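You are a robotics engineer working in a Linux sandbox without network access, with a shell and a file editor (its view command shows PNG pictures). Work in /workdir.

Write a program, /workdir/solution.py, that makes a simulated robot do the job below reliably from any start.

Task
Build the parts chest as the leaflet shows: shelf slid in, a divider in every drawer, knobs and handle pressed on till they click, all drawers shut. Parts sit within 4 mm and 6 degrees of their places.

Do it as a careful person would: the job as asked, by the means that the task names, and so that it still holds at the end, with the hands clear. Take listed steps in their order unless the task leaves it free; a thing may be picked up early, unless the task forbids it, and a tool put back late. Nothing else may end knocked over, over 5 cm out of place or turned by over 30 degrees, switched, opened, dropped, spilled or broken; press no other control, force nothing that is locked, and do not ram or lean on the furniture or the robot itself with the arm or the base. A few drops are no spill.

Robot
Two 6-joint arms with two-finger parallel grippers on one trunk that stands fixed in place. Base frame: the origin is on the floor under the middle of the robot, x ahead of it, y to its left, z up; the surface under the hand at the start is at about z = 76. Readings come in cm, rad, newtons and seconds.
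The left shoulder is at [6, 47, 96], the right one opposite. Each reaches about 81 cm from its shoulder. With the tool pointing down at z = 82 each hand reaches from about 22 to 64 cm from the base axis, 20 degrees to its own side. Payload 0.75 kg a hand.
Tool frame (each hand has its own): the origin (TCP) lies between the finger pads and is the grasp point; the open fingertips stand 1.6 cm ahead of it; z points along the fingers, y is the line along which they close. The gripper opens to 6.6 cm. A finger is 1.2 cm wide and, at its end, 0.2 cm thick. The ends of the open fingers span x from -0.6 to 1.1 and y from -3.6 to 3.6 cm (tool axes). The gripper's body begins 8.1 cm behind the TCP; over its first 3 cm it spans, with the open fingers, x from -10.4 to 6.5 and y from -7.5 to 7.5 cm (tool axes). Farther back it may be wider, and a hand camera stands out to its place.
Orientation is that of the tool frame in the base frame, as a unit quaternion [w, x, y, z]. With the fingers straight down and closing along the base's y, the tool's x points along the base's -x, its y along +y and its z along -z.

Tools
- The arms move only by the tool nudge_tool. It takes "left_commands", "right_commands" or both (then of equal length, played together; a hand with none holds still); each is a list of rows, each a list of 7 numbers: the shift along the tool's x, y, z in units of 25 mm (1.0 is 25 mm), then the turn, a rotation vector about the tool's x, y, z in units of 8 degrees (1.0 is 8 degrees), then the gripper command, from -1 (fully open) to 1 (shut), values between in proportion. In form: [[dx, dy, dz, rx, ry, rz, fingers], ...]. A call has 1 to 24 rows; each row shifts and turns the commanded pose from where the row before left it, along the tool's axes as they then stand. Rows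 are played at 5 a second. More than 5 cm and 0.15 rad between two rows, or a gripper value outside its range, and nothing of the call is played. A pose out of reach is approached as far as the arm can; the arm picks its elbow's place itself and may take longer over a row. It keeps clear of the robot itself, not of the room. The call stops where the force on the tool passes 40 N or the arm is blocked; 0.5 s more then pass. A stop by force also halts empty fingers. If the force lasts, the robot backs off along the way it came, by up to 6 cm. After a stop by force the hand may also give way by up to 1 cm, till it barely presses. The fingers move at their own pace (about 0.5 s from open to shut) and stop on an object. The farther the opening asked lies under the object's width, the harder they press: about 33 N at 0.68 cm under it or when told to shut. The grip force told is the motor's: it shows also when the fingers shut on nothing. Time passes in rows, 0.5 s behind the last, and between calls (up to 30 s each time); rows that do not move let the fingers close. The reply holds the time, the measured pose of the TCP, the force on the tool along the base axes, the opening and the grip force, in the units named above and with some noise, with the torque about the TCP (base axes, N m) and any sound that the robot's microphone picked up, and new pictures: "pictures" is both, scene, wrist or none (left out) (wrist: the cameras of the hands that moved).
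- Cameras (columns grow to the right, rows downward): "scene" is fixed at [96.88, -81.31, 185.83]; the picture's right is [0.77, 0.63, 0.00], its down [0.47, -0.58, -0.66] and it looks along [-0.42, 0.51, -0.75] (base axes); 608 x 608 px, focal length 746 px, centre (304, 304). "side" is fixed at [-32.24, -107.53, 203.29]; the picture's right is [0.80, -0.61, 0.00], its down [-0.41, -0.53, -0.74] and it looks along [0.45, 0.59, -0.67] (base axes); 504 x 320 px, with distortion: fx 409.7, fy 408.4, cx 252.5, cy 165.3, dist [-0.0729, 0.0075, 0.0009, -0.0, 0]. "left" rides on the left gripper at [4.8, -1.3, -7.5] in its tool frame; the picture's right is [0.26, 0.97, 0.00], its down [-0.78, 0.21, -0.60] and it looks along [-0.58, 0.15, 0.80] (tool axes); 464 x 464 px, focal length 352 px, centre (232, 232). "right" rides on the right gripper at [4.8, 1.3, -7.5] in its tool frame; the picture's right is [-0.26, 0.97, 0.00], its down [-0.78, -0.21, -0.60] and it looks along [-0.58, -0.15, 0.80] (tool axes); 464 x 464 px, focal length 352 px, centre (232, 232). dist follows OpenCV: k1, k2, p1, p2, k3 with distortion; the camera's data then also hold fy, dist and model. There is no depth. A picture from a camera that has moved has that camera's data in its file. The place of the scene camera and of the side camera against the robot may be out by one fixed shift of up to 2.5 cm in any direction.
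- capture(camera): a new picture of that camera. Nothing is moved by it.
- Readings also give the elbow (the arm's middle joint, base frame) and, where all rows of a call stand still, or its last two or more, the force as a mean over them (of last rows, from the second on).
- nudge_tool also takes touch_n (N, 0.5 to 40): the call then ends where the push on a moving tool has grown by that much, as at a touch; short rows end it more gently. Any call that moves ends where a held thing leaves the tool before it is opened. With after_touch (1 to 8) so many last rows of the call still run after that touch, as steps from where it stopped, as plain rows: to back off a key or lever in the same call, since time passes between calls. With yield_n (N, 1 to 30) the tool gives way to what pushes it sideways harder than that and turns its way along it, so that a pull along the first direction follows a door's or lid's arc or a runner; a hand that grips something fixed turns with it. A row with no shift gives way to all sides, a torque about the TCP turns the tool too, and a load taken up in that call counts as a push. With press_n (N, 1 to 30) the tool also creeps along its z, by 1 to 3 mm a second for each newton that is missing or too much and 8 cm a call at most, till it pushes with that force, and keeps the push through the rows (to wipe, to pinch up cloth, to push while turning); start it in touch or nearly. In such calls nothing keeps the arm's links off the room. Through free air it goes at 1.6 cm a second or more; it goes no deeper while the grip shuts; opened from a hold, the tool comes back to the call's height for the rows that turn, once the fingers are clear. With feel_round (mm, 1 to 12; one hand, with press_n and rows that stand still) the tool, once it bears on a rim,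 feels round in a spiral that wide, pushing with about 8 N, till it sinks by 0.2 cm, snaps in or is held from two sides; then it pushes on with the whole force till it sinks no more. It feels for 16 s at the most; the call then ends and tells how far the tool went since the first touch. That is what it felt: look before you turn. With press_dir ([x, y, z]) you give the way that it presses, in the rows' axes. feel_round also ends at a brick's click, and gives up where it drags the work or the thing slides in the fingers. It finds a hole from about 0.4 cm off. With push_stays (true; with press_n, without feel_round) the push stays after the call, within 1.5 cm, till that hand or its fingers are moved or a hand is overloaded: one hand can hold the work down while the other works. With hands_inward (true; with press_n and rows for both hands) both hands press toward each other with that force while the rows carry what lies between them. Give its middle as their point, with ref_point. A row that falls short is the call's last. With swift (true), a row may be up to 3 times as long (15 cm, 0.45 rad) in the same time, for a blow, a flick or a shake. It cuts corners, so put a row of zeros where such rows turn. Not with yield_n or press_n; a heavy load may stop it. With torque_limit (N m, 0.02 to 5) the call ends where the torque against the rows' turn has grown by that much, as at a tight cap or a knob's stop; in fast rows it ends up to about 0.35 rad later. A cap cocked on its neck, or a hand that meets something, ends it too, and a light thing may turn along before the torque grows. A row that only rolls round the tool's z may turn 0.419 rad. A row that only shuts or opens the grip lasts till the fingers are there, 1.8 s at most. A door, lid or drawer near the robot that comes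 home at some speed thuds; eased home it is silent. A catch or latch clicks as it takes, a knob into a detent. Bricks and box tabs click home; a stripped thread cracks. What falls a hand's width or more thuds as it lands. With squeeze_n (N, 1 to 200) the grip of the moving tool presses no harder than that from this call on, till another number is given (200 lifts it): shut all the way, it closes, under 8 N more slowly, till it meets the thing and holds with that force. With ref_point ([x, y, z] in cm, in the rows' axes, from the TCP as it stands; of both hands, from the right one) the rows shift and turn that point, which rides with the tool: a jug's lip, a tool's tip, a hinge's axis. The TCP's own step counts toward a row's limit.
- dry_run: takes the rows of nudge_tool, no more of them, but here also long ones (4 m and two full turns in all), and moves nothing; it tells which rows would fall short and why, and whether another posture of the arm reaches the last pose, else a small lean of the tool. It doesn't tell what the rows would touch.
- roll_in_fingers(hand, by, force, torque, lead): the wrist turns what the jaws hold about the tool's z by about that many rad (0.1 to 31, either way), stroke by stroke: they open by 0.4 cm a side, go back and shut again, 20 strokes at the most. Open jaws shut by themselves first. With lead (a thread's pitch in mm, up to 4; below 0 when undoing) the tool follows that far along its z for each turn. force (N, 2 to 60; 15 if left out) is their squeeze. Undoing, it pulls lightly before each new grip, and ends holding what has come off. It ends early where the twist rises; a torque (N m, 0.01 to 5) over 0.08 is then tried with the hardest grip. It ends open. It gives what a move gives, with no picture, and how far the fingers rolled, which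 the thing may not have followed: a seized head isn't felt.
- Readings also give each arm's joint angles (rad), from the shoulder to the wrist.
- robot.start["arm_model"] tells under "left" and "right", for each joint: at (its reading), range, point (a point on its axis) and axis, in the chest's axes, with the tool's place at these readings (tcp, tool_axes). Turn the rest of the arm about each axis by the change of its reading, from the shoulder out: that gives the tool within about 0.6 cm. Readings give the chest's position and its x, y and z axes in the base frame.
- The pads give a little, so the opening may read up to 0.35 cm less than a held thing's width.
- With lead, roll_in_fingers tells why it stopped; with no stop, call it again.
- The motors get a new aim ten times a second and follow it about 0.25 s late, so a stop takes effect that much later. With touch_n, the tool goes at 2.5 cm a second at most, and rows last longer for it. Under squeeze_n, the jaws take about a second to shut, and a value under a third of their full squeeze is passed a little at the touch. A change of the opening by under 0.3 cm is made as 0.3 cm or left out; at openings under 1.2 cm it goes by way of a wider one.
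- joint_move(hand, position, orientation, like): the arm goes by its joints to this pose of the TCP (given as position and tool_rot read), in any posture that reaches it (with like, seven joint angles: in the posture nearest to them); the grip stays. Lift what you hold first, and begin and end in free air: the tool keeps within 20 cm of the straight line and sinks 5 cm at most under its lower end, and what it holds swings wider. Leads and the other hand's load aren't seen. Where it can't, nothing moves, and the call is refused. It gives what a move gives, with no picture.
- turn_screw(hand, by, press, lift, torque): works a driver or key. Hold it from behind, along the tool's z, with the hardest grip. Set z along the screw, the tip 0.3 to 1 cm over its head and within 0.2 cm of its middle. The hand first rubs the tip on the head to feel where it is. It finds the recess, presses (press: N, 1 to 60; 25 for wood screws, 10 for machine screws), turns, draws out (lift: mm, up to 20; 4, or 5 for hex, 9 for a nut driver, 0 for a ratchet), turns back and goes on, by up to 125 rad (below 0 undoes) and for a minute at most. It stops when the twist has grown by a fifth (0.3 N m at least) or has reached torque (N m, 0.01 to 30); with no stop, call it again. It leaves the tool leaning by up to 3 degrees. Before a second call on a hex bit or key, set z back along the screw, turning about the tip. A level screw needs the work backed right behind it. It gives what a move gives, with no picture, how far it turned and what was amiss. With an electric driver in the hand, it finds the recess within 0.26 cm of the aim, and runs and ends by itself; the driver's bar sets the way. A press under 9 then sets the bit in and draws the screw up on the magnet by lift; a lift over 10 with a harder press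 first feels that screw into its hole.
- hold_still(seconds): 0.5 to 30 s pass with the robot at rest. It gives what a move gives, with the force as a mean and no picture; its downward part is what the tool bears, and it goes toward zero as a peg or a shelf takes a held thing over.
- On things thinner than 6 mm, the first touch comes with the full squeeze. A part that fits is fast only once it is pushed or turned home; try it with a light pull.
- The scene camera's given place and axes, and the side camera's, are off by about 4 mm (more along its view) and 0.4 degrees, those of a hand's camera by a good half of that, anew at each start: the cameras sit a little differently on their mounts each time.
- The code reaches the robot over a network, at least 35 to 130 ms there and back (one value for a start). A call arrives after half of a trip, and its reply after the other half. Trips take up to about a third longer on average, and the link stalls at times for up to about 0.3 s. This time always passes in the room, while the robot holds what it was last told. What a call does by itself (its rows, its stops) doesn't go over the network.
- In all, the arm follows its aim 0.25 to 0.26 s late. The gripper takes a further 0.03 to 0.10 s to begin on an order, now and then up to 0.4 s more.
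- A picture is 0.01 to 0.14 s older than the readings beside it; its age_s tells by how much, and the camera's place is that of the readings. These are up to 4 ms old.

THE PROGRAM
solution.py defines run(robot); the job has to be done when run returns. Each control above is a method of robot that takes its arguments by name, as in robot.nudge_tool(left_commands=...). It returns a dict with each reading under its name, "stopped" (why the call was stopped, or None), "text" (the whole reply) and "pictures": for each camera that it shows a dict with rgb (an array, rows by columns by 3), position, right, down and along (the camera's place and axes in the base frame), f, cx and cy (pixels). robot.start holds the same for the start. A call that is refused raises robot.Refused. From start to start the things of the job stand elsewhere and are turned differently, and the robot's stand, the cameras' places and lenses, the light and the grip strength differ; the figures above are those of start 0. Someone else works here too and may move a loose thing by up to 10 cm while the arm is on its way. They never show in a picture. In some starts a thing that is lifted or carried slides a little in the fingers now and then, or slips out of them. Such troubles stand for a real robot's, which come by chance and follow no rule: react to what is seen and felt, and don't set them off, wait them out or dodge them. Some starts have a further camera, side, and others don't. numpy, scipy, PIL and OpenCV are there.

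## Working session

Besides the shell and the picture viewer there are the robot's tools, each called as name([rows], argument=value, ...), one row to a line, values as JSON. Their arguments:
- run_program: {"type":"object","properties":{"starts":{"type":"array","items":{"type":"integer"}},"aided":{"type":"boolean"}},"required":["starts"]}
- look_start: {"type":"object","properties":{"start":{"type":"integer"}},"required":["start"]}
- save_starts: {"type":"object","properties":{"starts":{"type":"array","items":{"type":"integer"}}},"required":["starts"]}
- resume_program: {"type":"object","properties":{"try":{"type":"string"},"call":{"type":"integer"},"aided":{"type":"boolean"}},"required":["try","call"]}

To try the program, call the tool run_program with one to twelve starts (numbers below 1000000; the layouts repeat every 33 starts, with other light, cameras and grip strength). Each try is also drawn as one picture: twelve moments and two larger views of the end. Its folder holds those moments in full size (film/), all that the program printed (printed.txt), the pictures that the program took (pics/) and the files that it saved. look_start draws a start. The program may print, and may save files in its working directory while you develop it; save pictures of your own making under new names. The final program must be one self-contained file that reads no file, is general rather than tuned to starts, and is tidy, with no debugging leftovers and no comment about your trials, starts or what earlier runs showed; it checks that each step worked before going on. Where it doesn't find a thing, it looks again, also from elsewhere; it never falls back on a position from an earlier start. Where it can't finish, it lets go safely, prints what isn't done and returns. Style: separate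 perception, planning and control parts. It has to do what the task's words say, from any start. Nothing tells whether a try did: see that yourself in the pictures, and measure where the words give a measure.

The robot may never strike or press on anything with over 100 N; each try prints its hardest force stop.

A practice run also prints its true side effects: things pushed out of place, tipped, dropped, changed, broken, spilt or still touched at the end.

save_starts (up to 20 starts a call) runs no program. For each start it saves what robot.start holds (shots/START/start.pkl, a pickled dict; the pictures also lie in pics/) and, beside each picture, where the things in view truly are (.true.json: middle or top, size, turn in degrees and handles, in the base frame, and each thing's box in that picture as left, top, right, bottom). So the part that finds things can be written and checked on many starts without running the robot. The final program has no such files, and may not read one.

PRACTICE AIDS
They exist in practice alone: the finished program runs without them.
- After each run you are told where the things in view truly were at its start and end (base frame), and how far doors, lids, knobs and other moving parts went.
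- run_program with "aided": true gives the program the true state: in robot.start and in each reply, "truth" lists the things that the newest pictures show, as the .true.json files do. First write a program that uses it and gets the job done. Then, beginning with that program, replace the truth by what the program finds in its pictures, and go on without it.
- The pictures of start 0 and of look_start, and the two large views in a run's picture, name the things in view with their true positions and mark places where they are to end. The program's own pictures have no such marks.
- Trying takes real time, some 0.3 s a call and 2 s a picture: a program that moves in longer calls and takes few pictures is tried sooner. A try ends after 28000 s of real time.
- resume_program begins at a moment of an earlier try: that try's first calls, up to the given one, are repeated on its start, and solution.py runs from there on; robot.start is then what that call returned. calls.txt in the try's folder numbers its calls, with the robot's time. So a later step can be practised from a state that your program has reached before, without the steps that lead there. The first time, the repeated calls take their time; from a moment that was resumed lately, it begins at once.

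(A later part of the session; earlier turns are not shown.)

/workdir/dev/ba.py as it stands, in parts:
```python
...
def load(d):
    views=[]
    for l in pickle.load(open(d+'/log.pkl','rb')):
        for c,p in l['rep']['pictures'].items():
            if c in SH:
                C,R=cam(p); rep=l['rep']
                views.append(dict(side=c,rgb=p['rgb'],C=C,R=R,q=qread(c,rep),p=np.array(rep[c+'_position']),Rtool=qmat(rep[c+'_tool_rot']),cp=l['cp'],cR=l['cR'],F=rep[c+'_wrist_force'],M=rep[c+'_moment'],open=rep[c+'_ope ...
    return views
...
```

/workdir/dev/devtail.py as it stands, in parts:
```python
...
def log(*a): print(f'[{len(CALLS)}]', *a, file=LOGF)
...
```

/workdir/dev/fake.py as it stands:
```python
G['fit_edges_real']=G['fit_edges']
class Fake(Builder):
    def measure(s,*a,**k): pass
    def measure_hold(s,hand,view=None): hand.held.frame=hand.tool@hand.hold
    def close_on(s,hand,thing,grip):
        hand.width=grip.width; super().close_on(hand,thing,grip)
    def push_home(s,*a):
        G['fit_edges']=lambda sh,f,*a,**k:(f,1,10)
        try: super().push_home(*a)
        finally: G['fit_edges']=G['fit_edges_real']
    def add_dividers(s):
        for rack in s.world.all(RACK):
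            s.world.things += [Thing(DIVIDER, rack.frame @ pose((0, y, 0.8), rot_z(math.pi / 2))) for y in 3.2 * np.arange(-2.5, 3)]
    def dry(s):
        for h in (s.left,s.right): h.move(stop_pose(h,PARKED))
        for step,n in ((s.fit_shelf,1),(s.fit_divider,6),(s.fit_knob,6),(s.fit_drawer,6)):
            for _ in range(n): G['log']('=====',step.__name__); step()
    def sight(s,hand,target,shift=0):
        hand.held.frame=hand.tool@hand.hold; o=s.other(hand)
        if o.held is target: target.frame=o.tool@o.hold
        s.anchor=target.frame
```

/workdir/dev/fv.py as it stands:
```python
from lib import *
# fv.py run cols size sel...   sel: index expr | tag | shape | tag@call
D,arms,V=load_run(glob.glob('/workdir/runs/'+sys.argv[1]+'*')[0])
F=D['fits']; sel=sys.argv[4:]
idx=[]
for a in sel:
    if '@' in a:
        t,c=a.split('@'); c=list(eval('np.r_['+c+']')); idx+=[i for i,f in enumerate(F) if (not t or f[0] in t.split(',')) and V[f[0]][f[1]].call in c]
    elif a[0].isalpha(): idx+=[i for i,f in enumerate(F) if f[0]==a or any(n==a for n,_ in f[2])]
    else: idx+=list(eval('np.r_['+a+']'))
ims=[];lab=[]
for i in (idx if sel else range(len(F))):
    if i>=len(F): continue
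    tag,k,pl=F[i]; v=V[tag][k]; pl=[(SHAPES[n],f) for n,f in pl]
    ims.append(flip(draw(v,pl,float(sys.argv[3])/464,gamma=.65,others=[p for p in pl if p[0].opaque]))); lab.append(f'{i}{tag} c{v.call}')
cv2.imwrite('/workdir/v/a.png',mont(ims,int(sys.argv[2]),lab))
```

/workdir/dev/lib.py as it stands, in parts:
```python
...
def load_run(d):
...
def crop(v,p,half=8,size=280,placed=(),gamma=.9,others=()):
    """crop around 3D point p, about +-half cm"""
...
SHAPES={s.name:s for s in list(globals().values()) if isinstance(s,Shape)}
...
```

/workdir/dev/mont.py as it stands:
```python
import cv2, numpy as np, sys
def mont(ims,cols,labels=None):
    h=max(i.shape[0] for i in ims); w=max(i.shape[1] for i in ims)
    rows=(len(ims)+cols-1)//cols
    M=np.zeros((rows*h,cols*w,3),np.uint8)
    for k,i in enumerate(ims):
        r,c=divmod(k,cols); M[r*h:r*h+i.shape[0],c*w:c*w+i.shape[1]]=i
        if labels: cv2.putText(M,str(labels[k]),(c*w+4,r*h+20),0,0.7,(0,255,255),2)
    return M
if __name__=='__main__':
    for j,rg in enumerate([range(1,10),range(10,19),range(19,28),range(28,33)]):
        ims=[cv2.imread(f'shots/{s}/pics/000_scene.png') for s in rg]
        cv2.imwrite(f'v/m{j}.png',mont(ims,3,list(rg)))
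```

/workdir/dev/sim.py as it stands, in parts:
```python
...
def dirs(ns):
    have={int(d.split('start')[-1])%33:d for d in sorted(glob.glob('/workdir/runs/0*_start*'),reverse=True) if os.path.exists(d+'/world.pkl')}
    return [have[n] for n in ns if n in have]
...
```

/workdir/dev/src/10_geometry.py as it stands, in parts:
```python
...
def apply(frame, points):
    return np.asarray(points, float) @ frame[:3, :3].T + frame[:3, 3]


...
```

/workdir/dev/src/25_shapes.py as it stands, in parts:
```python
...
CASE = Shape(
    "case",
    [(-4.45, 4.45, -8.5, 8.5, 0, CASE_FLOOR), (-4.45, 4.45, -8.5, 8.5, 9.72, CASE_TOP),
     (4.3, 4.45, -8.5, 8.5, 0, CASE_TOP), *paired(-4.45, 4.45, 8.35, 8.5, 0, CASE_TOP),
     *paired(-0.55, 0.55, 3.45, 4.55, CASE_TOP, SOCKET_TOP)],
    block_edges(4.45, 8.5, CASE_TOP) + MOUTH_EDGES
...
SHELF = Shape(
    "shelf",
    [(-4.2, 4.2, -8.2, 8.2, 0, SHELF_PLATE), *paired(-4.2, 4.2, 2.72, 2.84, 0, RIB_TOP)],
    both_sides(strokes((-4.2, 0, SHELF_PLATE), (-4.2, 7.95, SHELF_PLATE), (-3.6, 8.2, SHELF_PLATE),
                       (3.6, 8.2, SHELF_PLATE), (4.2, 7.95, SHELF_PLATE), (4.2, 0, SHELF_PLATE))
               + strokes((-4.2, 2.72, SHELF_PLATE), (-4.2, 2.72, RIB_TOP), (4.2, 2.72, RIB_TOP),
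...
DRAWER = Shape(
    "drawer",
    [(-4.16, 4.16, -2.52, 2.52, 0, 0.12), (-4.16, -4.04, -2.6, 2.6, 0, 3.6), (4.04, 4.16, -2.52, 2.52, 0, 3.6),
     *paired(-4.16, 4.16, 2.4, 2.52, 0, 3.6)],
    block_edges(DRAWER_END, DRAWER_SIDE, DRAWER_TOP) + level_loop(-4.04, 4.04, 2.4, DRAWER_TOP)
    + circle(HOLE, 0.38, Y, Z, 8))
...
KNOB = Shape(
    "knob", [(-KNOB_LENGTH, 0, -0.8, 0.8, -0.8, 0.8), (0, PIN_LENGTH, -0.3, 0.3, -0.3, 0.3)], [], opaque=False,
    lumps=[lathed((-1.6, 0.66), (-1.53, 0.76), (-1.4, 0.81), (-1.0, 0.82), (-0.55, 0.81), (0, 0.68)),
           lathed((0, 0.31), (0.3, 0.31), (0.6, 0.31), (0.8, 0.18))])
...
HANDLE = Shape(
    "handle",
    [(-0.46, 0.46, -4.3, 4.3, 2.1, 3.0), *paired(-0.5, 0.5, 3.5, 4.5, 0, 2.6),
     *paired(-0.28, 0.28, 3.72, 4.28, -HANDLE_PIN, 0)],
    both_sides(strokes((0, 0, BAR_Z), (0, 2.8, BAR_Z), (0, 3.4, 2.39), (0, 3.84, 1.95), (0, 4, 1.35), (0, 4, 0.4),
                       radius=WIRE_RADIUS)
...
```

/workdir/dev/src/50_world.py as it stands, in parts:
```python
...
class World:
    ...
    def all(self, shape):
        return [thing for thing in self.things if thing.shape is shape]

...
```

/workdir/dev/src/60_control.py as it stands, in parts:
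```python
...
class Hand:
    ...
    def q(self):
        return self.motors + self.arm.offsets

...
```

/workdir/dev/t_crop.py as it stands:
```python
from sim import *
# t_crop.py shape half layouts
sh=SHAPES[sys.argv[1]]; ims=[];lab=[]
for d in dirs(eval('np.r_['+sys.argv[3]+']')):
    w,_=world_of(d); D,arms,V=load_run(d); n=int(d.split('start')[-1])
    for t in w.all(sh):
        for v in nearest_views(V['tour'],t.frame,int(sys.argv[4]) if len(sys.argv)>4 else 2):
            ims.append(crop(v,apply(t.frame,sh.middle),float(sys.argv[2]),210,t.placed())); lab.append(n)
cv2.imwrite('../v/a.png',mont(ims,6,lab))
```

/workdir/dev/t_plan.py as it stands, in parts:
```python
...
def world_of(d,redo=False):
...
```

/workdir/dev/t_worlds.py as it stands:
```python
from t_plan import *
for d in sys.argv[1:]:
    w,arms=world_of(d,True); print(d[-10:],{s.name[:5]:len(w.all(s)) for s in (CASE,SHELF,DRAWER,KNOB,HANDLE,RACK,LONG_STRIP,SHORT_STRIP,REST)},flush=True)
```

run_program(starts=[20,24,25,26,27,28,29,30,31,32], aided=true)

```text
start 20: the program ran to its end; ended at 201 s after 105 calls; force stops 0; side effects: none; picture: runs/019_start20/film.png
truly, at the start (base frame, cm): chest case middle [52.3, -23.3, 81.3], turned 89.0 degrees; ribbed shelf middle [63.1, -46.1, 78.3], turned -97.0 degrees; small steel drawer middle [46.6, 24.2, 77.8], turned -85.0 degrees; drawer divider middle [53.1, -36.2, 78.4], turned -99.0 degrees; small steel drawer middle [41.6, 11.0, 77.8], turned -91.0 degrees; drawer divider middle [52.6, -39.3, 78.4], turned -99.0 degrees; small steel drawer middle [46.2, 3.6, 77.8], turned -93.0 degrees; drawer divider middle [52.1, -42.5, 78.4], turned -99.0 degrees; small steel drawer middle [70.7, 21.7, 77.8], turned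 -114.0 degrees; drawer divider middle [51.6, -45.6, 78.4], turned -99.0 degrees; small steel drawer middle [56.8, 15.9, 77.8], turned -73.0 degrees; drawer divider middle [51.1, -48.8, 78.4], turned -99.0 degrees; small steel drawer middle [57.4, 4.1, 77.8], turned -108.0 degrees; drawer divider middle [50.5, -52.0, 78.4], turned -99.0 degrees; red knob middle [50.2, -63.9, 76.8], turned -106.0 degrees; red knob middle [43.1, -27.4, 76.8], turned 157.0 degrees
truly, at the end (base frame, cm): chest case middle [52.2, -23.4, 81.3], turned 88.0 degrees; ribbed shelf middle [63.1, -46.1, 78.3], turned -97.0 degrees; small steel drawer middle [46.6, 24.2, 77.8], turned -85.0 degrees; drawer divider middle [53.1, -36.2, 78.4], turned -99.0 degrees; small steel drawer middle [41.6, 11.0, 77.8], turned -91.0 degrees; drawer divider middle [52.6, -39.3, 78.4], turned -99.0 degrees; small steel drawer middle [46.2, 3.6, 77.8], turned -93.0 degrees; drawer divider middle [52.1, -42.5, 78.4], turned -99.0 degrees; small steel drawer middle [70.7, 21.7, 77.8], turned -114.0 degrees; drawer divider middle [51.6, -45.6, 78.4], turned -99.0 degrees; small steel drawer middle [56.8, 15.9, 77.8], turned -73.0 degrees; drawer divider middle [51.1, -48.8, 78.4], turned -99.0 degrees; small steel drawer middle [57.4, 4.1, 77.8], turned -108.0 degrees; drawer divider middle [50.5, -52.0, 78.4], turned -99.0 degrees; red knob middle [50.2, -63.9, 76.8], turned -106.0 degrees; red knob middle [43.1, -27.4, 76.8], turned 157.0 degrees

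start 24: the program ran to its end; ended at 160 s after 73 calls; force stops 0; side effects: none; picture: runs/019_start24/film.png
truly, at the start (base frame, cm): chest case middle [52.7, -14.3, 81.3], turned 92.0 degrees; ribbed shelf middle [72.5, -44.0, 77.8], turned 144.0 degrees; small steel drawer middle [44.7, 22.8, 77.8], turned -54.0 degrees; drawer divider middle [54.1, -32.7, 78.4], turned -98.0 degrees; small steel drawer middle [43.0, 12.1, 77.8], turned -97.0 degrees; drawer divider middle [53.6, -35.9, 78.4], turned -98.0 degrees; small steel drawer middle [47.2, 0.2, 77.8], turned -101.0 degrees; drawer divider middle [53.2, -39.0, 78.4], turned -98.0 degrees; small steel drawer middle [59.4, 23.6, 77.8], turned -118.0 degrees; drawer divider middle [52.8, -42.2, 78.4], turned -98.0 degrees; small steel drawer middle [57.1, 12.5, 77.8], turned -71.0 degrees; drawer divider middle [52.3, -45.4, 78.4], turned -98.0 degrees; small steel drawer middle [58.2, 2.8, 77.8], turned -79.0 degrees; drawer divider middle [51.9, -48.5, 78.4], turned -98.0 degrees; red knob middle [54.3, -59.3, 76.8], turned 102.0 degrees; red knob middle [36.8, -53.2, 76.8], turned 172.0 degrees
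truly, at the end (base frame, cm): chest case middle [52.6, -14.2, 81.3], turned 91.0 degrees; ribbed shelf middle [72.5, -44.0, 77.8], turned 144.0 degrees; small steel drawer middle [44.7, 22.8, 77.8], turned -54.0 degrees; drawer divider middle [54.1, -32.7, 78.4], turned -98.0 degrees; small steel drawer middle [43.0, 12.1, 77.8], turned -97.0 degrees; drawer divider middle [53.6, -35.9, 78.4], turned -98.0 degrees; small steel drawer middle [47.2, 0.2, 77.8], turned -101.0 degrees; drawer divider middle [53.2, -39.0, 78.4], turned -98.0 degrees; small steel drawer middle [59.4, 23.6, 77.8], turned -118.0 degrees; drawer divider middle [52.8, -42.2, 78.4], turned -98.0 degrees; small steel drawer middle [57.1, 12.5, 77.8], turned -71.0 degrees; drawer divider middle [52.3, -45.4, 78.4], turned -98.0 degrees; small steel drawer middle [58.2, 2.8, 77.8], turned -79.0 degrees; drawer divider middle [51.9, -48.5, 78.4], turned -98.0 degrees; red knob middle [54.3, -59.3, 76.8], turned 102.0 degrees; red knob middle [36.8, -53.2, 76.8], turned 172.0 degrees

start 25: the program ran to its end; ended at 168 s after 86 calls; force stops 0; side effects: none; picture: runs/019_start25/film.png
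truly, at the start (base frame, cm): chest case middle [53.6, -3.4, 81.3], turned 65.0 degrees; ribbed shelf middle [64.8, -37.1, 78.3], turned -83.0 degrees; small steel drawer middle [47.1, 31.1, 77.8], turned -109.0 degrees; drawer divider middle [50.3, -22.8, 78.4], turned -85.0 degrees; small steel drawer middle [43.3, 21.1, 77.8], turned -93.0 degrees; drawer divider middle [50.6, -25.9, 78.4], turned -85.0 degrees; small steel drawer middle [46.3, 10.9, 77.8], turned -90.0 degrees; drawer divider middle [50.8, -29.1, 78.4], turned -85.0 degrees; small steel drawer middle [61.1, 34.8, 77.8], turned -111.0 degrees; drawer divider middle [51.1, -32.3, 78.4], turned -85.0 degrees; small steel drawer middle [54.0, 19.8, 77.8], turned -89.0 degrees; drawer divider middle [51.4, -35.5, 78.4], turned -85.0 degrees; small steel drawer middle [57.5, 11.4, 77.8], turned -95.0 degrees; drawer divider middle [51.6, -38.7, 78.4], turned -85.0 degrees; red knob middle [38.1, -38.5, 76.8], turned -125.0 degrees; red knob middle [39.1, 5.7, 76.8], turned -110.0 degrees
truly, at the end (base frame, cm): chest case middle [53.7, -3.1, 81.3], turned 66.0 degrees; ribbed shelf middle [64.8, -37.1, 78.3], turned -83.0 degrees; small steel drawer middle [47.1, 31.1, 77.8], turned -109.0 degrees; drawer divider middle [50.3, -22.8, 78.4], turned -85.0 degrees; small steel drawer middle [43.3, 21.1, 77.8], turned -93.0 degrees; drawer divider middle [50.6, -25.9, 78.4], turned -85.0 degrees; small steel drawer middle [46.3, 10.9, 77.8], turned -90.0 degrees; drawer divider middle [50.8, -29.1, 78.4], turned -85.0 degrees; small steel drawer middle [61.1, 34.8, 77.8], turned -111.0 degrees; drawer divider middle [51.1, -32.3, 78.4], turned -85.0 degrees; small steel drawer middle [54.0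, 19.8, 77.8], turned -89.0 degrees; drawer divider middle [51.4, -35.5, 78.4], turned -85.0 degrees; small steel drawer middle [57.5, 11.4, 77.8], turned -95.0 degrees; drawer divider middle [51.6, -38.7, 78.4], turned -85.0 degrees; red knob middle [38.1, -38.5, 76.8], turned -125.0 degrees; red knob middle [39.1, 5.7, 76.8], turned -110.0 degrees

start 26: the program ran to its end; ended at 88 s after 22 calls; force stops 0; side effects: none; picture: runs/019_start26/film.png
truly, at the start (base frame, cm): chest case middle [55.4, -14.9, 81.3], turned -98.0 degrees; ribbed shelf middle [63.0, -45.0, 78.3], turned -90.0 degrees; small steel drawer middle [45.0, 25.1, 77.8], turned -59.0 degrees; drawer divider middle [50.7, -39.3, 78.4], turned -80.0 degrees; small steel drawer middle [44.3, 13.5, 77.8], turned -77.0 degrees; drawer divider middle [51.2, -42.4, 78.4], turned -80.0 degrees; small steel drawer middle [41.8, -1.1, 77.8], turned -88.0 degrees; drawer divider middle [51.8, -45.6, 78.4], turned -80.0 degrees; small steel drawer middle [63.7, 24.2, 77.8], turned -103.0 degrees; drawer divider middle [52.4, -48.7, 78.4], turned -80.0 degrees; small steel drawer middle [56.4, 13.2, 77.8], turned -92.0 degrees; drawer divider middle [52.9, -51.9, 78.4], turned -80.0 degrees; small steel drawer middle [54.8, 2.3, 77.8], turned -94.0 degrees; drawer divider middle [53.5, -55.0, 78.4], turned -80.0 degrees; red knob middle [42.1, -24.9, 76.8], turned 102.0 degrees; red knob middle [37.8, -53.9, 76.8], turned -152.0 degrees
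truly, at the end (base frame, cm): chest case middle [55.4, -14.9, 81.3], turned -98.0 degrees; ribbed shelf middle [63.0, -45.0, 78.3], turned -90.0 degrees; small steel drawer middle [45.0, 25.1, 77.8], turned -59.0 degrees; drawer divider middle [50.7, -39.3, 78.4], turned -80.0 degrees; small steel drawer middle [44.3, 13.5, 77.8], turned -77.0 degrees; drawer divider middle [51.2, -42.4, 78.4], turned -80.0 degrees; small steel drawer middle [41.8, -1.1, 77.8], turned -88.0 degrees; drawer divider middle [51.8, -45.6, 78.4], turned -80.0 degrees; small steel drawer middle [63.7, 24.2, 77.8], turned -103.0 degrees; drawer divider middle [52.4, -48.7, 78.4], turned -80.0 degrees; small steel drawer middle [56.4, 13.2, 77.8], turned -92.0 degrees; drawer divider middle [52.9, -51.9, 78.4], turned -80.0 degrees; small steel drawer middle [54.8, 2.3, 77.8], turned -94.0 degrees; drawer divider middle [53.5, -55.0, 78.4], turned -80.0 degrees; red knob middle [42.1, -24.9, 76.8], turned 102.0 degrees; red knob middle [37.8, -53.9, 76.8], turned -152.0 degrees
<run_path>.Blocked: no way to bring the handle where it is needed

start 27: the program ran to its end; ended at 158 s after 69 calls; force stops 0; side effects: none; picture: runs/019_start27/film.png
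truly, at the start (base frame, cm): chest case middle [52.7, -6.8, 81.3], turned -94.0 degrees; ribbed shelf middle [68.4, -29.1, 77.9], turned -97.0 degrees; small steel drawer middle [46.8, 34.8, 77.8], turned -89.0 degrees; drawer divider middle [52.5, -20.6, 78.4], turned -96.0 degrees; small steel drawer middle [47.8, 26.2, 77.8], turned -81.0 degrees; drawer divider middle [52.2, -23.8, 78.4], turned -96.0 degrees; small steel drawer middle [41.5, 17.1, 77.8], turned -79.0 degrees; drawer divider middle [51.9, -26.9, 78.4], turned -96.0 degrees; small steel drawer middle [64.3, 37.8, 77.8], turned -55.0 degrees; drawer divider middle [51.5, -30.1, 78.4], turned -96.0 degrees; small steel drawer middle [59.8, 26.5, 77.8], turned -91.0 degrees; drawer divider middle [51.2, -33.3, 78.4], turned -96.0 degrees; small steel drawer middle [59.0, 14.8, 77.8], turned -67.0 degrees; drawer divider middle [50.9, -36.5, 78.4], turned -96.0 degrees; red knob middle [37.6, -33.5, 76.8], turned 148.0 degrees; red knob middle [41.7, -43.5, 76.9], turned -123.0 degrees
truly, at the end (base frame, cm): chest case middle [52.7, -6.9, 81.3], turned -94.0 degrees; ribbed shelf middle [68.4, -29.1, 77.9], turned -97.0 degrees; small steel drawer middle [46.8, 34.8, 77.8], turned -89.0 degrees; drawer divider middle [52.5, -20.6, 78.4], turned -96.0 degrees; small steel drawer middle [47.8, 26.2, 77.8], turned -81.0 degrees; drawer divider middle [52.2, -23.8, 78.4], turned -96.0 degrees; small steel drawer middle [41.5, 17.1, 77.8], turned -79.0 degrees; drawer divider middle [51.9, -26.9, 78.4], turned -96.0 degrees; small steel drawer middle [64.3, 37.8, 77.8], turned -55.0 degrees; drawer divider middle [51.5, -30.1, 78.4], turned -96.0 degrees; small steel drawer middle [59.8,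 26.5, 77.8], turned -91.0 degrees; drawer divider middle [51.2, -33.3, 78.4], turned -96.0 degrees; small steel drawer middle [59.0, 14.8, 77.8], turned -67.0 degrees; drawer divider middle [50.9, -36.5, 78.4], turned -96.0 degrees; red knob middle [37.6, -33.5, 76.8], turned 148.0 degrees; red knob middle [41.7, -43.5, 76.9], turned -123.0 degrees

start 28: the program ran to its end; ended at 157 s after 71 calls; force stops 0; side effects: none; picture: runs/019_start28/film.png
truly, at the start (base frame, cm): chest case middle [54.9, -6.7, 81.3], turned -99.0 degrees; ribbed shelf middle [66.5, -34.0, 78.3], turned -72.0 degrees; small steel drawer middle [42.6, 29.5, 77.8], turned -87.0 degrees; drawer divider middle [50.5, -27.7, 78.4], turned -82.0 degrees; small steel drawer middle [43.9, 22.1, 77.8], turned -92.0 degrees; drawer divider middle [50.9, -30.8, 78.4], turned -82.0 degrees; small steel drawer middle [46.7, 11.1, 77.8], turned -63.0 degrees; drawer divider middle [51.3, -34.0, 78.4], turned -82.0 degrees; small steel drawer middle [62.4, 32.9, 77.8], turned -125.0 degrees; drawer divider middle [51.7, -37.2, 78.4], turned -82.0 degrees; small steel drawer middle [58.3, 23.5, 77.8], turned -87.0 degrees; drawer divider middle [52.1, -40.4, 78.4], turned -82.0 degrees; small steel drawer middle [57.5, 10.7, 77.8], turned -88.0 degrees; drawer divider middle [52.6, -43.5, 78.4], turned -82.0 degrees; red knob middle [39.3, -26.0, 76.8], turned -151.0 degrees; red knob middle [42.1, -48.7, 76.8], turned -179.0 degrees
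truly, at the end (base frame, cm): chest case middle [55.0, -6.8, 81.3], turned -100.0 degrees; ribbed shelf middle [66.5, -34.0, 78.3], turned -72.0 degrees; small steel drawer middle [42.6, 29.5, 77.8], turned -87.0 degrees; drawer divider middle [50.5, -27.7, 78.4], turned -82.0 degrees; small steel drawer middle [43.9, 22.1, 77.8], turned -92.0 degrees; drawer divider middle [50.9, -30.8, 78.4], turned -82.0 degrees; small steel drawer middle [46.7, 11.1, 77.8], turned -63.0 degrees; drawer divider middle [51.3, -34.0, 78.4], turned -82.0 degrees; small steel drawer middle [62.4, 32.9, 77.8], turned -125.0 degrees; drawer divider middle [51.7, -37.2, 78.4], turned -82.0 degrees; small steel drawer middle [58.3, 23.5, 77.8], turned -87.0 degrees; drawer divider middle [52.1, -40.4, 78.4], turned -82.0 degrees; small steel drawer middle [57.5, 10.7, 77.8], turned -88.0 degrees; drawer divider middle [52.6, -43.5, 78.4], turned -82.0 degrees; red knob middle [39.3, -26.0, 76.8], turned -151.0 degrees; red knob middle [42.1, -48.7, 76.8], turned -179.0 degrees

start 29: the program ran to its end; ended at 149 s after 73 calls; force stops 0; side effects: none; picture: runs/019_start29/film.png
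truly, at the start (base frame, cm): chest case middle [54.2, 0.5, 81.3], turned -174.0 degrees; ribbed shelf middle [65.2, -47.3, 77.7], turned 98.0 degrees; small steel drawer middle [47.7, 34.7, 77.8], turned -57.0 degrees; drawer divider middle [52.8, -27.7, 78.4], turned -92.0 degrees; small steel drawer middle [46.1, 21.7, 77.8], turned -82.0 degrees; drawer divider middle [52.7, -30.9, 78.4], turned -92.0 degrees; small steel drawer middle [44.8, 12.0, 77.8], turned -81.0 degrees; drawer divider middle [52.6, -34.1, 78.4], turned -92.0 degrees; small steel drawer middle [65.7, 34.2, 77.8], turned -53.0 degrees; drawer divider middle [52.4, -37.3, 78.4], turned -92.0 degrees; small steel drawer middle [59.6, 22.4, 77.8], turned -77.0 degrees; drawer divider middle [52.3, -40.5, 78.4], turned -92.0 degrees; small steel drawer middle [57.8, 11.7, 77.8], turned -84.0 degrees; drawer divider middle [52.2, -43.7, 78.4], turned -92.0 degrees; red knob middle [37.4, -33.0, 76.8], turned -71.0 degrees; red knob middle [63.3, -9.6, 76.8], turned -174.0 degrees
truly, at the end (base frame, cm): chest case middle [54.2, 0.5, 81.3], turned -174.0 degrees; ribbed shelf middle [65.2, -47.3, 77.7], turned 98.0 degrees; small steel drawer middle [47.7, 34.7, 77.8], turned -57.0 degrees; drawer divider middle [52.8, -27.7, 78.4], turned -92.0 degrees; small steel drawer middle [46.1, 21.7, 77.8], turned -82.0 degrees; drawer divider middle [52.7, -30.9, 78.4], turned -92.0 degrees; small steel drawer middle [44.8, 12.0, 77.8], turned -81.0 degrees; drawer divider middle [52.6, -34.1, 78.4], turned -92.0 degrees; small steel drawer middle [65.7, 34.2, 77.8], turned -53.0 degrees; drawer divider middle [52.4, -37.3, 78.4], turned -92.0 degrees; small steel drawer middle [59.6, 22.4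, 77.8], turned -77.0 degrees; drawer divider middle [52.3, -40.5, 78.4], turned -92.0 degrees; small steel drawer middle [57.8, 11.7, 77.8], turned -84.0 degrees; drawer divider middle [52.2, -43.7, 78.4], turned -92.0 degrees; red knob middle [37.4, -33.0, 76.8], turned -71.0 degrees; red knob middle [63.3, -9.6, 76.8], turned -174.0 degrees
<run_path>.Blocked: no way to bring the handle where it is needed

start 30: the program ran to its end; ended at 89 s after 23 calls; force stops 0; side effects: none; picture: runs/019_start30/film.png
truly, at the start (base frame, cm): chest case middle [56.7, 3.9, 81.3], turned -109.0 degrees; ribbed shelf middle [65.7, -28.7, 78.3], turned 128.0 degrees; small steel drawer middle [44.1, 39.8, 77.8], turned -66.0 degrees; drawer divider middle [52.6, -21.2, 78.4], turned -93.0 degrees; small steel drawer middle [41.9, 29.7, 77.8], turned -107.0 degrees; drawer divider middle [52.4, -24.4, 78.4], turned -93.0 degrees; small steel drawer middle [41.1, 18.0, 77.8], turned -93.0 degrees; drawer divider middle [52.3, -27.6, 78.4], turned -93.0 degrees; small steel drawer middle [61.5, 37.7, 77.8], turned -97.0 degrees; drawer divider middle [52.1, -30.8, 78.4], turned -93.0 degrees; small steel drawer middle [55.9, 28.7, 77.8], turned -85.0 degrees; drawer divider middle [52.0, -34.0, 78.4], turned -93.0 degrees; small steel drawer middle [56.1, 18.5, 77.8], turned -103.0 degrees; drawer divider middle [51.8, -37.1, 78.4], turned -93.0 degrees; red knob middle [49.7, -43.5, 76.8], turned 146.0 degrees; red knob middle [68.6, -43.3, 76.9], turned 94.0 degrees
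truly, at the end (base frame, cm): chest case middle [56.7, 3.9, 81.3], turned -109.0 degrees; ribbed shelf middle [65.7, -28.7, 78.3], turned 128.0 degrees; small steel drawer middle [44.1, 39.8, 77.8], turned -66.0 degrees; drawer divider middle [52.6, -21.2, 78.4], turned -93.0 degrees; small steel drawer middle [41.9, 29.7, 77.8], turned -107.0 degrees; drawer divider middle [52.4, -24.4, 78.4], turned -93.0 degrees; small steel drawer middle [41.1, 18.0, 77.8], turned -93.0 degrees; drawer divider middle [52.3, -27.6, 78.4], turned -93.0 degrees; small steel drawer middle [61.5, 37.7, 77.8], turned -97.0 degrees; drawer divider middle [52.1, -30.8, 78.4], turned -93.0 degrees; small steel drawer middle [55.9, 28.7, 77.8], turned -85.0 degrees; drawer divider middle [52.0, -34.0, 78.4], turned -93.0 degrees; small steel drawer middle [56.1, 18.5, 77.8], turned -103.0 degrees; drawer divider middle [51.8, -37.1, 78.4], turned -93.0 degrees; red knob middle [49.7, -43.5, 76.8], turned 146.0 degrees; red knob middle [68.6, -43.3, 76.9], turned 94.0 degrees
<run_path>.Lost: the handle is not where it was

start 31: the program ran to its end; ended at 170 s after 99 calls; force stops 0; side effects: chest handle is still touched; picture: runs/019_start31/film.png
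truly, at the start (base frame, cm): chest case middle [59.3, 9.5, 81.3], turned -91.0 degrees; ribbed shelf middle [61.2, -23.7, 78.3], turned -88.0 degrees; small steel drawer middle [45.0, 42.1, 77.8], turned -129.0 degrees; drawer divider middle [52.2, -15.5, 78.4], turned -90.0 degrees; small steel drawer middle [46.4, 32.4, 77.8], turned -90.0 degrees; drawer divider middle [52.2, -18.7, 78.4], turned -90.0 degrees; small steel drawer middle [43.6, 21.8, 77.8], turned -64.0 degrees; drawer divider middle [52.2, -21.9, 78.4], turned -90.0 degrees; small steel drawer middle [58.2, 42.7, 77.8], turned -104.0 degrees; drawer divider middle [52.2, -25.1, 78.4], turned -90.0 degrees; small steel drawer middle [59.7, 30.3, 77.8], turned -98.0 degrees; drawer divider middle [52.2, -28.3, 78.4], turned -90.0 degrees; small steel drawer middle [58.4, 22.9, 77.8], turned -90.0 degrees; drawer divider middle [52.2, -31.5, 78.4], turned -90.0 degrees; red knob middle [61.3, -41.2, 76.9], turned 14.0 degrees; red knob middle [43.7, -3.5, 76.8], turned -92.0 degrees
truly, at the end (base frame, cm): chest case middle [59.2, 9.5, 81.3], turned -92.0 degrees; ribbed shelf middle [61.2, -23.7, 78.3], turned -88.0 degrees; small steel drawer middle [45.0, 42.1, 77.8], turned -129.0 degrees; drawer divider middle [52.2, -15.5, 78.4], turned -90.0 degrees; small steel drawer middle [46.4, 32.4, 77.8], turned -90.0 degrees; drawer divider middle [52.2, -18.7, 78.4], turned -90.0 degrees; small steel drawer middle [43.6, 21.8, 77.8], turned -64.0 degrees; drawer divider middle [52.2, -21.9, 78.4], turned -90.0 degrees; small steel drawer middle [58.2, 42.7, 77.8], turned -104.0 degrees; drawer divider middle [52.2, -25.1, 78.4], turned -90.0 degrees; small steel drawer middle [59.7, 30.3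, 77.8], turned -98.0 degrees; drawer divider middle [52.2, -28.3, 78.4], turned -90.0 degrees; small steel drawer middle [58.4, 22.9, 77.8], turned -90.0 degrees; drawer divider middle [52.2, -31.5, 78.4], turned -90.0 degrees; red knob middle [61.3, -41.2, 76.9], turned 14.0 degrees; red knob middle [43.7, -3.5, 76.8], turned -92.0 degrees
<run_path>.Failure: the handle does not go in

start 32: the program ran to its end; ended at 225 s after 133 calls; force stops 0; side effects: none; picture: runs/019_start32/film.png
truly, at the start (base frame, cm): chest case middle [54.6, 0.3, 81.3], turned 110.0 degrees; ribbed shelf middle [72.3, -29.3, 77.7], turned -18.0 degrees; small steel drawer middle [42.9, 37.5, 77.8], turned -107.0 degrees; drawer divider middle [54.0, -21.2, 78.4], turned -99.0 degrees; small steel drawer middle [44.9, 28.3, 77.8], turned -96.0 degrees; drawer divider middle [53.5, -24.3, 78.4], turned -99.0 degrees; small steel drawer middle [44.6, 20.4, 77.8], turned -85.0 degrees; drawer divider middle [53.0, -27.5, 78.4], turned -99.0 degrees; small steel drawer middle [56.8, 38.3, 77.8], turned -116.0 degrees; drawer divider middle [52.5, -30.6, 78.4], turned -99.0 degrees; small steel drawer middle [58.1, 28.7, 77.8], turned -90.0 degrees; drawer divider middle [52.0, -33.8, 78.4], turned -99.0 degrees; small steel drawer middle [58.1, 18.8, 77.8], turned -70.0 degrees; drawer divider middle [51.5, -37.0, 78.4], turned -99.0 degrees; red knob middle [43.7, -12.3, 76.8], turned -114.0 degrees; red knob middle [37.3, -18.7, 76.9], turned -164.0 degrees
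truly, at the end (base frame, cm): chest case middle [54.5, 0.3, 81.3], turned 110.0 degrees; ribbed shelf middle [72.3, -29.3, 77.7], turned -18.0 degrees; small steel drawer middle [42.9, 37.5, 77.8], turned -107.0 degrees; drawer divider middle [54.0, -21.2, 78.4], turned -99.0 degrees; small steel drawer middle [44.9, 28.3, 77.8], turned -96.0 degrees; drawer divider middle [53.5, -24.3, 78.4], turned -99.0 degrees; small steel drawer middle [44.6, 20.4, 77.8], turned -85.0 degrees; drawer divider middle [53.0, -27.5, 78.4], turned -99.0 degrees; small steel drawer middle [56.8, 38.3, 77.8], turned -116.0 degrees; drawer divider middle [52.5, -30.6, 78.4], turned -99.0 degrees; small steel drawer middle [58.1, 28.7, 77.8], turned -90.0 degrees; drawer divider middle [52.0, -33.8, 78.4], turned -99.0 degrees; small steel drawer middle [58.1, 18.8, 77.8], turned -70.0 degrees; drawer divider middle [51.5, -37.0, 78.4], turned -99.0 degrees; red knob middle [43.7, -12.3, 76.8], turned -114.0 degrees; red knob middle [37.3, -18.7, 76.9], turned -164.0 degrees
```

```bash
cd /workdir/dev && (python3 t_worlds.py ../runs/019_start* > /tmp/w1.txt 2>&1 &); for s in 20 24 25 27 28 31 32; do echo "== $s"; grep "TAKE\|ENTERED\|PUSH\|hold handle" ../runs/019_start$s/log.txt | sed 's/  */ /g;s/\[ /[/g;s/ \]/]/g' | awk '/PUSH/{printf "P%s:%s%s ", $3, $6, ($0~/snap/?"SNAP":($0~/stopped/?"STOP":"")); next} /TAKE/{printf "\nT %s %s %s|", $4, $(NF-2),$(NF-1); next} /ENTERED/{printf "E%s(%s %s) ",$3,$6,$7; next} {printf "h%s ",$(NF-2)} END{print ""}'; done; python3 fv.py 019_start31 5 256 o,w@40:62 2>&1 | tail -1
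```

```text
== 20

T right 0 25.0|h0.8 h0.92 
T right 0 25.0|h0.79 E-0.05([0.03 -0.02) E0.35([-0.15 0.07) P5:0.15] P10:0.04] P14:-0.05] P18:-0.09] P22:-0.15] P0:0.13] P5:-0.1] P10:-0.24] P15:-0.52] P20:-1.5] P26:-2.23] P32:-2.25] P0:-1.52] 
== 24

T right 180 -15.0|h0.54 E0.51([-0.05 0.05) P5:0.11] P10:0.02] P14:-0.05] P18:-0.16] P22:-0.23] P0:-0.03] P5:-0.01] P10:-0.1] P15:-0.16] P20:-0.17] P26:-0.2] P32:-0.28]SNAP P0:-0.24] 
== 25

T right 180 -25.0|h0.64 E0.23([0.07 -0.04) E0.42([-0.04 -0.03) P5:0.14] P10:0.05] P14:-0.] P18:-0.03] P22:-0.05] P0:0.02]SNAP P5:0.01] P10:-0.06] P15:-0.29] P20:-1.19] P26:-1.23] P32:-1.66] P0:-1.19] 
== 27

T left 180 -25.0|h0.68 E0.44([-0.01 -0.01) P5:0.15] P10:0.03] P14:0.01] P18:-0.05] P22:-0.11] P0:-0.01]SNAP P5:-0.02] P10:-0.02] P15:-0.97] P20:-1.95] P26:-1.95] P32:-1.95] P0:-1.99] 
== 28

T left 180 -25.0|h0.5 E0.49([-0.02 0.04) P5:0.12] P10:0.01] P14:-0.03] P18:-0.07] P22:-0.11] P0:0.12] P5:-0.01] P10:-0.03] P15:-0.89] P20:-1.79] P26:-2.11] P32:-2.14] P0:-1.68] 
== 31

T left 180 -25.0|h0.0 E-0.2([0.12 -0.23) E-0.1([0.03 0.03) E-0.11([0.05 -0.19) E0.21([0.01 -0.04) E0.2([-0.06 0.) 
== 32

T left 0 25.0|h0.88 h0.94 
T left 180 -25.0|h0.0 E-0.01([-0.04 -0.08) E0.01([0.06 0.02) E0.22([0.05 -0.05) E0.39([-0.04 0.01) P5:0.21] P10:0.08] P14:0.07] P18:0.05] P22:0.] P0:0.22] P5:0.01] P10:-0.] P15:-0.12] P20:-0.47] P26:-1.61] P32:-1.62] P0:-0.74] 
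```

View /workdir/v/a.png

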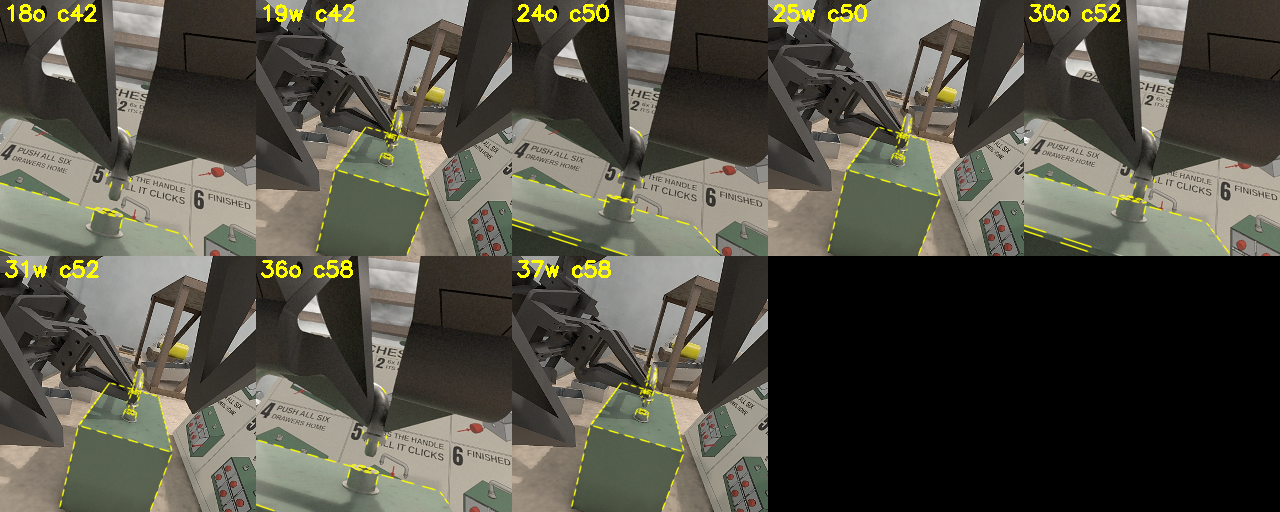

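```bash
cd /workdir/dev && python3 - <<'E'
import sys; sys.path.insert(0,'/workdir/dev')
from lib import *
ims=[];lab=[]
for s in (20,24,25,27,28,32):
    d=f'/workdir/runs/019_start{s}'; D,arms,V=load_run(d)
    print(s,[(i+1,l) for i,(n,kw,r) in enumerate(D['calls']) for l in r['text'].splitlines() if 'heard' in l], [l.split(']')[0][1:] for l in open(d+'/log.txt') if 'PUSH 0' in l or 'PUSH 5' in l])
    F=[f for f in D['fits'] if f[0]=='w'][-1]; v=V['w'][F[1]]; C=F[2][0][1]
    ims.append(crop(v,apply(C,(0,0,11.5)),5,210)); lab.append(s)
    F=[f for f in D['fits'] if f[0]=='m'][-1]; v=V['m'][F[1]]
    ims.append(crop(v,apply(C,(0,0,11.5)),6,210)); lab.append(s)
    f=sorted(glob.glob(d+'/film/*'))[-1]
    ims.append(cv2.resize(cv2.imread(sorted(glob.glob(d+'/pics/*.png'))[-1]),(210,210),interpolation=cv2.INTER_AREA)); lab.append(s)
cv2.imwrite('/workdir/v/a.png',mont(ims,6,lab))
E
grep PUSH ../runs/019_start28/log.txt | sed 's/  */ /g' | cut -c1-90; ls ../runs/019_start28/film
```

```text
20 [] ['76', '81', '96', '102']
24 [(69, 'heard: snap')] ['45', '50', '64', '70']
25 [(65, 'heard: snap')] ['60', '65', '77', '83']
27 [(51, 'heard: snap')] ['46', '51', '60', '66']
28 [] ['45', '50', '62', '68']
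32 [] ['107', '112', '124', '130']
[45] PUSH 5 [ 0.04 -0.06 0.12] [-7.1 9. 9. ] [-7.3 -3.2 -0.1] []
[46] PUSH 10 [ 0.07 -0.05 0.01] [-3.6 5.1 14.6] [-7.3 -2.4 0.6] []
[47] PUSH 14 [ 0.09 -0.06 -0.03] [-0.1 -3.1 19.1] [-6.3 -2.9 -0.6] []
[48] PUSH 18 [ 0.1 -0.04 -0.07] [-3. 3.8 24.1] [-6.3 -2.5 0.4] []
[49] PUSH 22 [ 0.09 -0.04 -0.11] [-6.2 9.2 28.9] [-6.2 -2.3 0.7] []
[50] PUSH 0 [ 0.16 -0.11 0.12] [0. 0.4 2.3] [-5.1 -2.3 0. ] []
[62] PUSH 5 [ 0.06 0.43 -0.01] [-4.2 -3. 6.3] [ 0.9 -0.9 -1.8] []
[63] PUSH 10 [ 0.08 0.42 -0.03] [-7.5 -4.5 11.1] [ 0.8 -1.8 -1.6] []
[64] PUSH 15 [ 0.04 0.32 -0.89] [ 6.2 5.1 14.1] [ 0.8 -0.8 -0.9] []
[65] PUSH 20 [-0.03 0.1 -1.79] [-0.2 1.9 15.8] [ 1. -1.1 -1.6] []
[66] PUSH 26 [-0.01 0.05 -2.11] [-6.5 -1.8 20.2] [ 1. -1.9 -1.8] []
[67] PUSH 32 [ 0.02 0.05 -2.14] [ 2.9 2.7 28.8] [ 1.4 0. -1.5] []
[68] PUSH 0 [-0.02 0.03 -1.68] [4.3 4.3 0.5] [ 0.9 -1.2 -1.5] []
00_0s.png
01_14s.png
02_27s.png
03_43s.png
04_54s.png
05_66s.png
06_91s.png
07_104s.png
08_117s.png
09_130s.png
10_147s.png
11_157s.png
```

View /workdir/v/a.png

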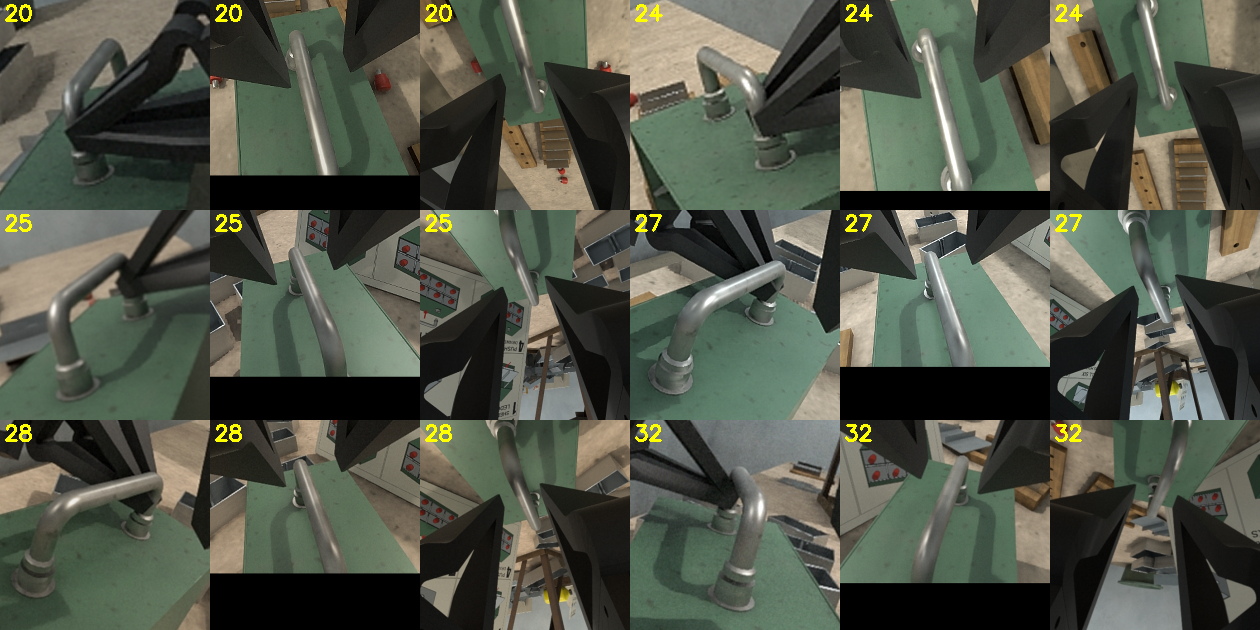

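```bash
cd /workdir/dev
cat > dv.py <<'E'
from lib import *
# dv.py run calls point half : docking crops (own, watcher) about a point of the target
D,arms,V=load_run(glob.glob('/workdir/runs/'+sys.argv[1]+'*')[0]); C=list(eval('np.r_['+sys.argv[2]+']')); ims=[];lab=[]
for tag,k,pl in D['fits']:
    if tag in 'ow' and V[tag][k].call in C:
        v=V[tag][k]; pl=[(SHAPES[n],f) for n,f in pl]; p=apply(pl[0][1],eval(sys.argv[3]))
        if len(sys.argv)>5: p=apply(pl[0][1],eval(sys.argv[5])) if tag=='o' else p
        ims.append(crop(v,p,float(sys.argv[4]),250,pl,.7,[q for q in pl if q[0].opaque])); lab.append(f'{tag}{v.call}')
cv2.imwrite('/workdir/v/a.png',mont(ims,5 if len(ims)>8 else 4,lab))
E
grep "SIGHT\|ENTERED\|sighting handle" ../runs/019_start31/log.txt | sed 's/  */ /g;s/\[ /[/g;s/ \]/]/g;s/ERR.*//' | sed -n '1,31p'; python3 dv.py 019_start31 50:53,64:68,78:82 "(0,0,11.5)" 3.5 "(0,4,11.3)"
```

```text
[38] sighting handle left [0. 0. 0. 0. 0. 0.] 0.0 0
[38] sighting handle right [-0.34 -0. 0. 0.14 -0.23 0.61] 0.79 11
[38] SIGHT handle lead [-0.22 0.12 2.88] rot [0.07 0.15 0.06] 
[39] sighting handle left [0. 0. 0. 0. 0. 0.] 0.0 0
[39] sighting handle right [-0.03 0. 0.02 0.08 0.58 0.13] 0.64 11
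[39] SIGHT handle lead [-0.24 0.12 2.89] rot [0.11 0.31 0.12] 
[42] sighting handle left [0. 0. 0. 0. 0. 0.] 0.0 0
[42] sighting handle right [0.02 -0.01 -0.15 -0.07 1.15 -0.49] 0.88 23
[42] SIGHT handle lead [0.14 -0.04 1.52] rot [-0.05 0.03 -0.6] 
[50] sighting handle left [0. 0. 0. 0. 0. 0.] 0.0 0
[50] sighting handle right [0.11 -0.02 -0.12 -0.5 -1.58 -0.68] 0.86 27
[50] SIGHT handle lead [0.12 -0.23 0.9] rot [-0.34 -1.8 -0.81] 
[50] ENTERED -0.2 of 0.5 [0.12 -0.23 0.]
[52] sighting handle left [0. 0. 0. 0. 0. 0.] 0.0 0
[52] sighting handle right [-0.09 -0.01 -0.05 -0.25 1.61 0.03] 0.88 26
[52] SIGHT handle lead [-0.11 -0.25 0.94] rot [-0.08 1.37 -0.13] 
[58] sighting handle left [0. 0. 0. 0. 0. 0.] 0.0 0
[58] sighting handle right [0.1 -0.01 -0.07 -0.24 -1.22 0.19] 0.87 22
[58] SIGHT handle lead [0.08 -0.07 1.53] rot [-0.06 -1.06 0.05] 
[63] sighting handle left [0. 0. 0. 0. 0. 0.] 0.0 0
[63] sighting handle right [-0.04 -0.01 -0.02 -0.08 1.96 -0.37] 0.84 27
[63] SIGHT handle lead [0.03 0.03 0.8] rot [-0.33 0.51 -0.03] 
[63] ENTERED -0.1 of 0.5 [0.03 0.03 0.]
[65] sighting handle left [0. 0. 0. 0. 0. 0.] 0.0 0
[65] sighting handle right [-0.02 -0.02 -0.11 -0.26 1.04 -0.39] 0.9 20
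[65] SIGHT handle lead [0.02 0.07 1.44] rot [-0.18 0.54 -0.11] 
[69] sighting handle left [0. 0. 0. 0. 0. 0.] 0.0 0
[69] sighting handle right [-0.04 -0.01 -0.07 -0.2 0.92 0.14] 0.88 20
[69] SIGHT handle lead [-0.01 0.02 1.58] rot [-0.12 0.38 -0.11] 
[75] sighting handle left [0. 0. 0. 0. 0. 0.] 0.0 0
[75] sighting handle right [-0.03 -0.01 -0.07 -0.14 0.78 0.49] 0.91 27
```

View /workdir/v/a.png

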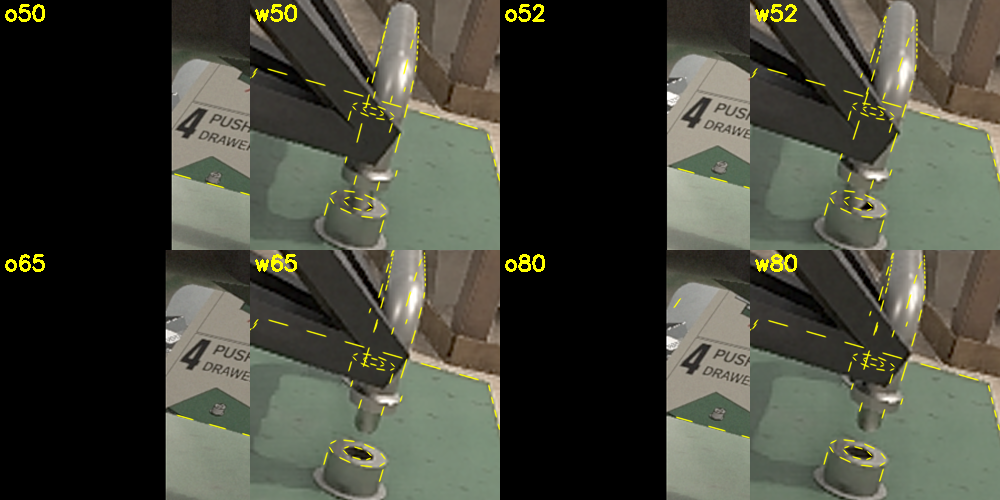

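```bash
cd /workdir/dev && cat /tmp/w1.txt | grep -v "'case': 1, 'shelf': 1, 'drawe': 6, 'knob': 6, 'handl': 1, 'rack': 1, 'long ': 1, 'short': 1, 'rest': 1"; cat > t_chk.py <<'E'
from sim import *
N={'case':CASE,'shelf':SHELF,'steel drawer':DRAWER,'knob':KNOB,'handle':HANDLE}
def truth_of(n):
    T={}
    for f in glob.glob(f'/workdir/shots/{n}/pics/*.true.json')+glob.glob(f'/workdir/shots/{n}/*.true.json'):
        J=json.load(open(f))
        for t in (J['things'] if isinstance(J,dict) else J): T[t['name'],tuple(t.get('centre',t.get('top',())))]=t
    return list(T.values())
if __name__=='__main__':
  for d in dirs(range(33)):
    n=int(d.split('start')[-1])%33; w,_=world_of(d); out=[]; nk=nh=0
    for t in truth_of(n):
        for k,s in N.items():
            if k in t['name'] and 'strip' not in t['name'] and 'rest' not in t['name'] and 'centre' in t:
                e=min([np.linalg.norm((apply(x.frame,s.middle)-t['centre'])[:2]) for x in w.all(s)],default=99); nk+=s is KNOB; nh+=s is HANDLE
                if e>1.9: out.append((k,t['centre'],round(e,1)))
    cnt=[len(w.all(s)) for s in N.values()]
    if out or cnt!=[1,1,6,6,1]: print(n,cnt,nk,nh,out)
E
python3 t_chk.py; python3 t_crop.py handle 8 15,22,26,30,0,4,10,29,14 2
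```

```text
19_start20 {'case': 1, 'shelf': 1, 'drawe': 6, 'knob': 6, 'handl': 1, 'rack': 1, 'long ': 1, 'short': 1, 'rest': 0}
19_start25 {'case': 1, 'shelf': 1, 'drawe': 6, 'knob': 6, 'handl': 1, 'rack': 1, 'long ': 1, 'short': 1, 'rest': 0}
19_start26 {'case': 1, 'shelf': 1, 'drawe': 6, 'knob': 6, 'handl': 1, 'rack': 1, 'long ': 1, 'short': 1, 'rest': 0}
19_start28 {'case': 1, 'shelf': 1, 'drawe': 6, 'knob': 6, 'handl': 1, 'rack': 1, 'long ': 1, 'short': 1, 'rest': 0}
19_start31 {'case': 1, 'shelf': 1, 'drawe': 6, 'knob': 6, 'handl': 1, 'rack': 1, 'long ': 1, 'short': 1, 'rest': 0}
17 [1, 1, 6, 5, 1] 2 0 []
23 [1, 1, 6, 6, 1] 2 0 [('shelf', [66.5, -35.0, 78.3], np.float64(61.9)), ('steel drawer', [47.9, 29.1, 77.8], np.float64(12.6)), ('steel drawer', [45.6, 21.2, 77.8], np.float64(14.2))]
```

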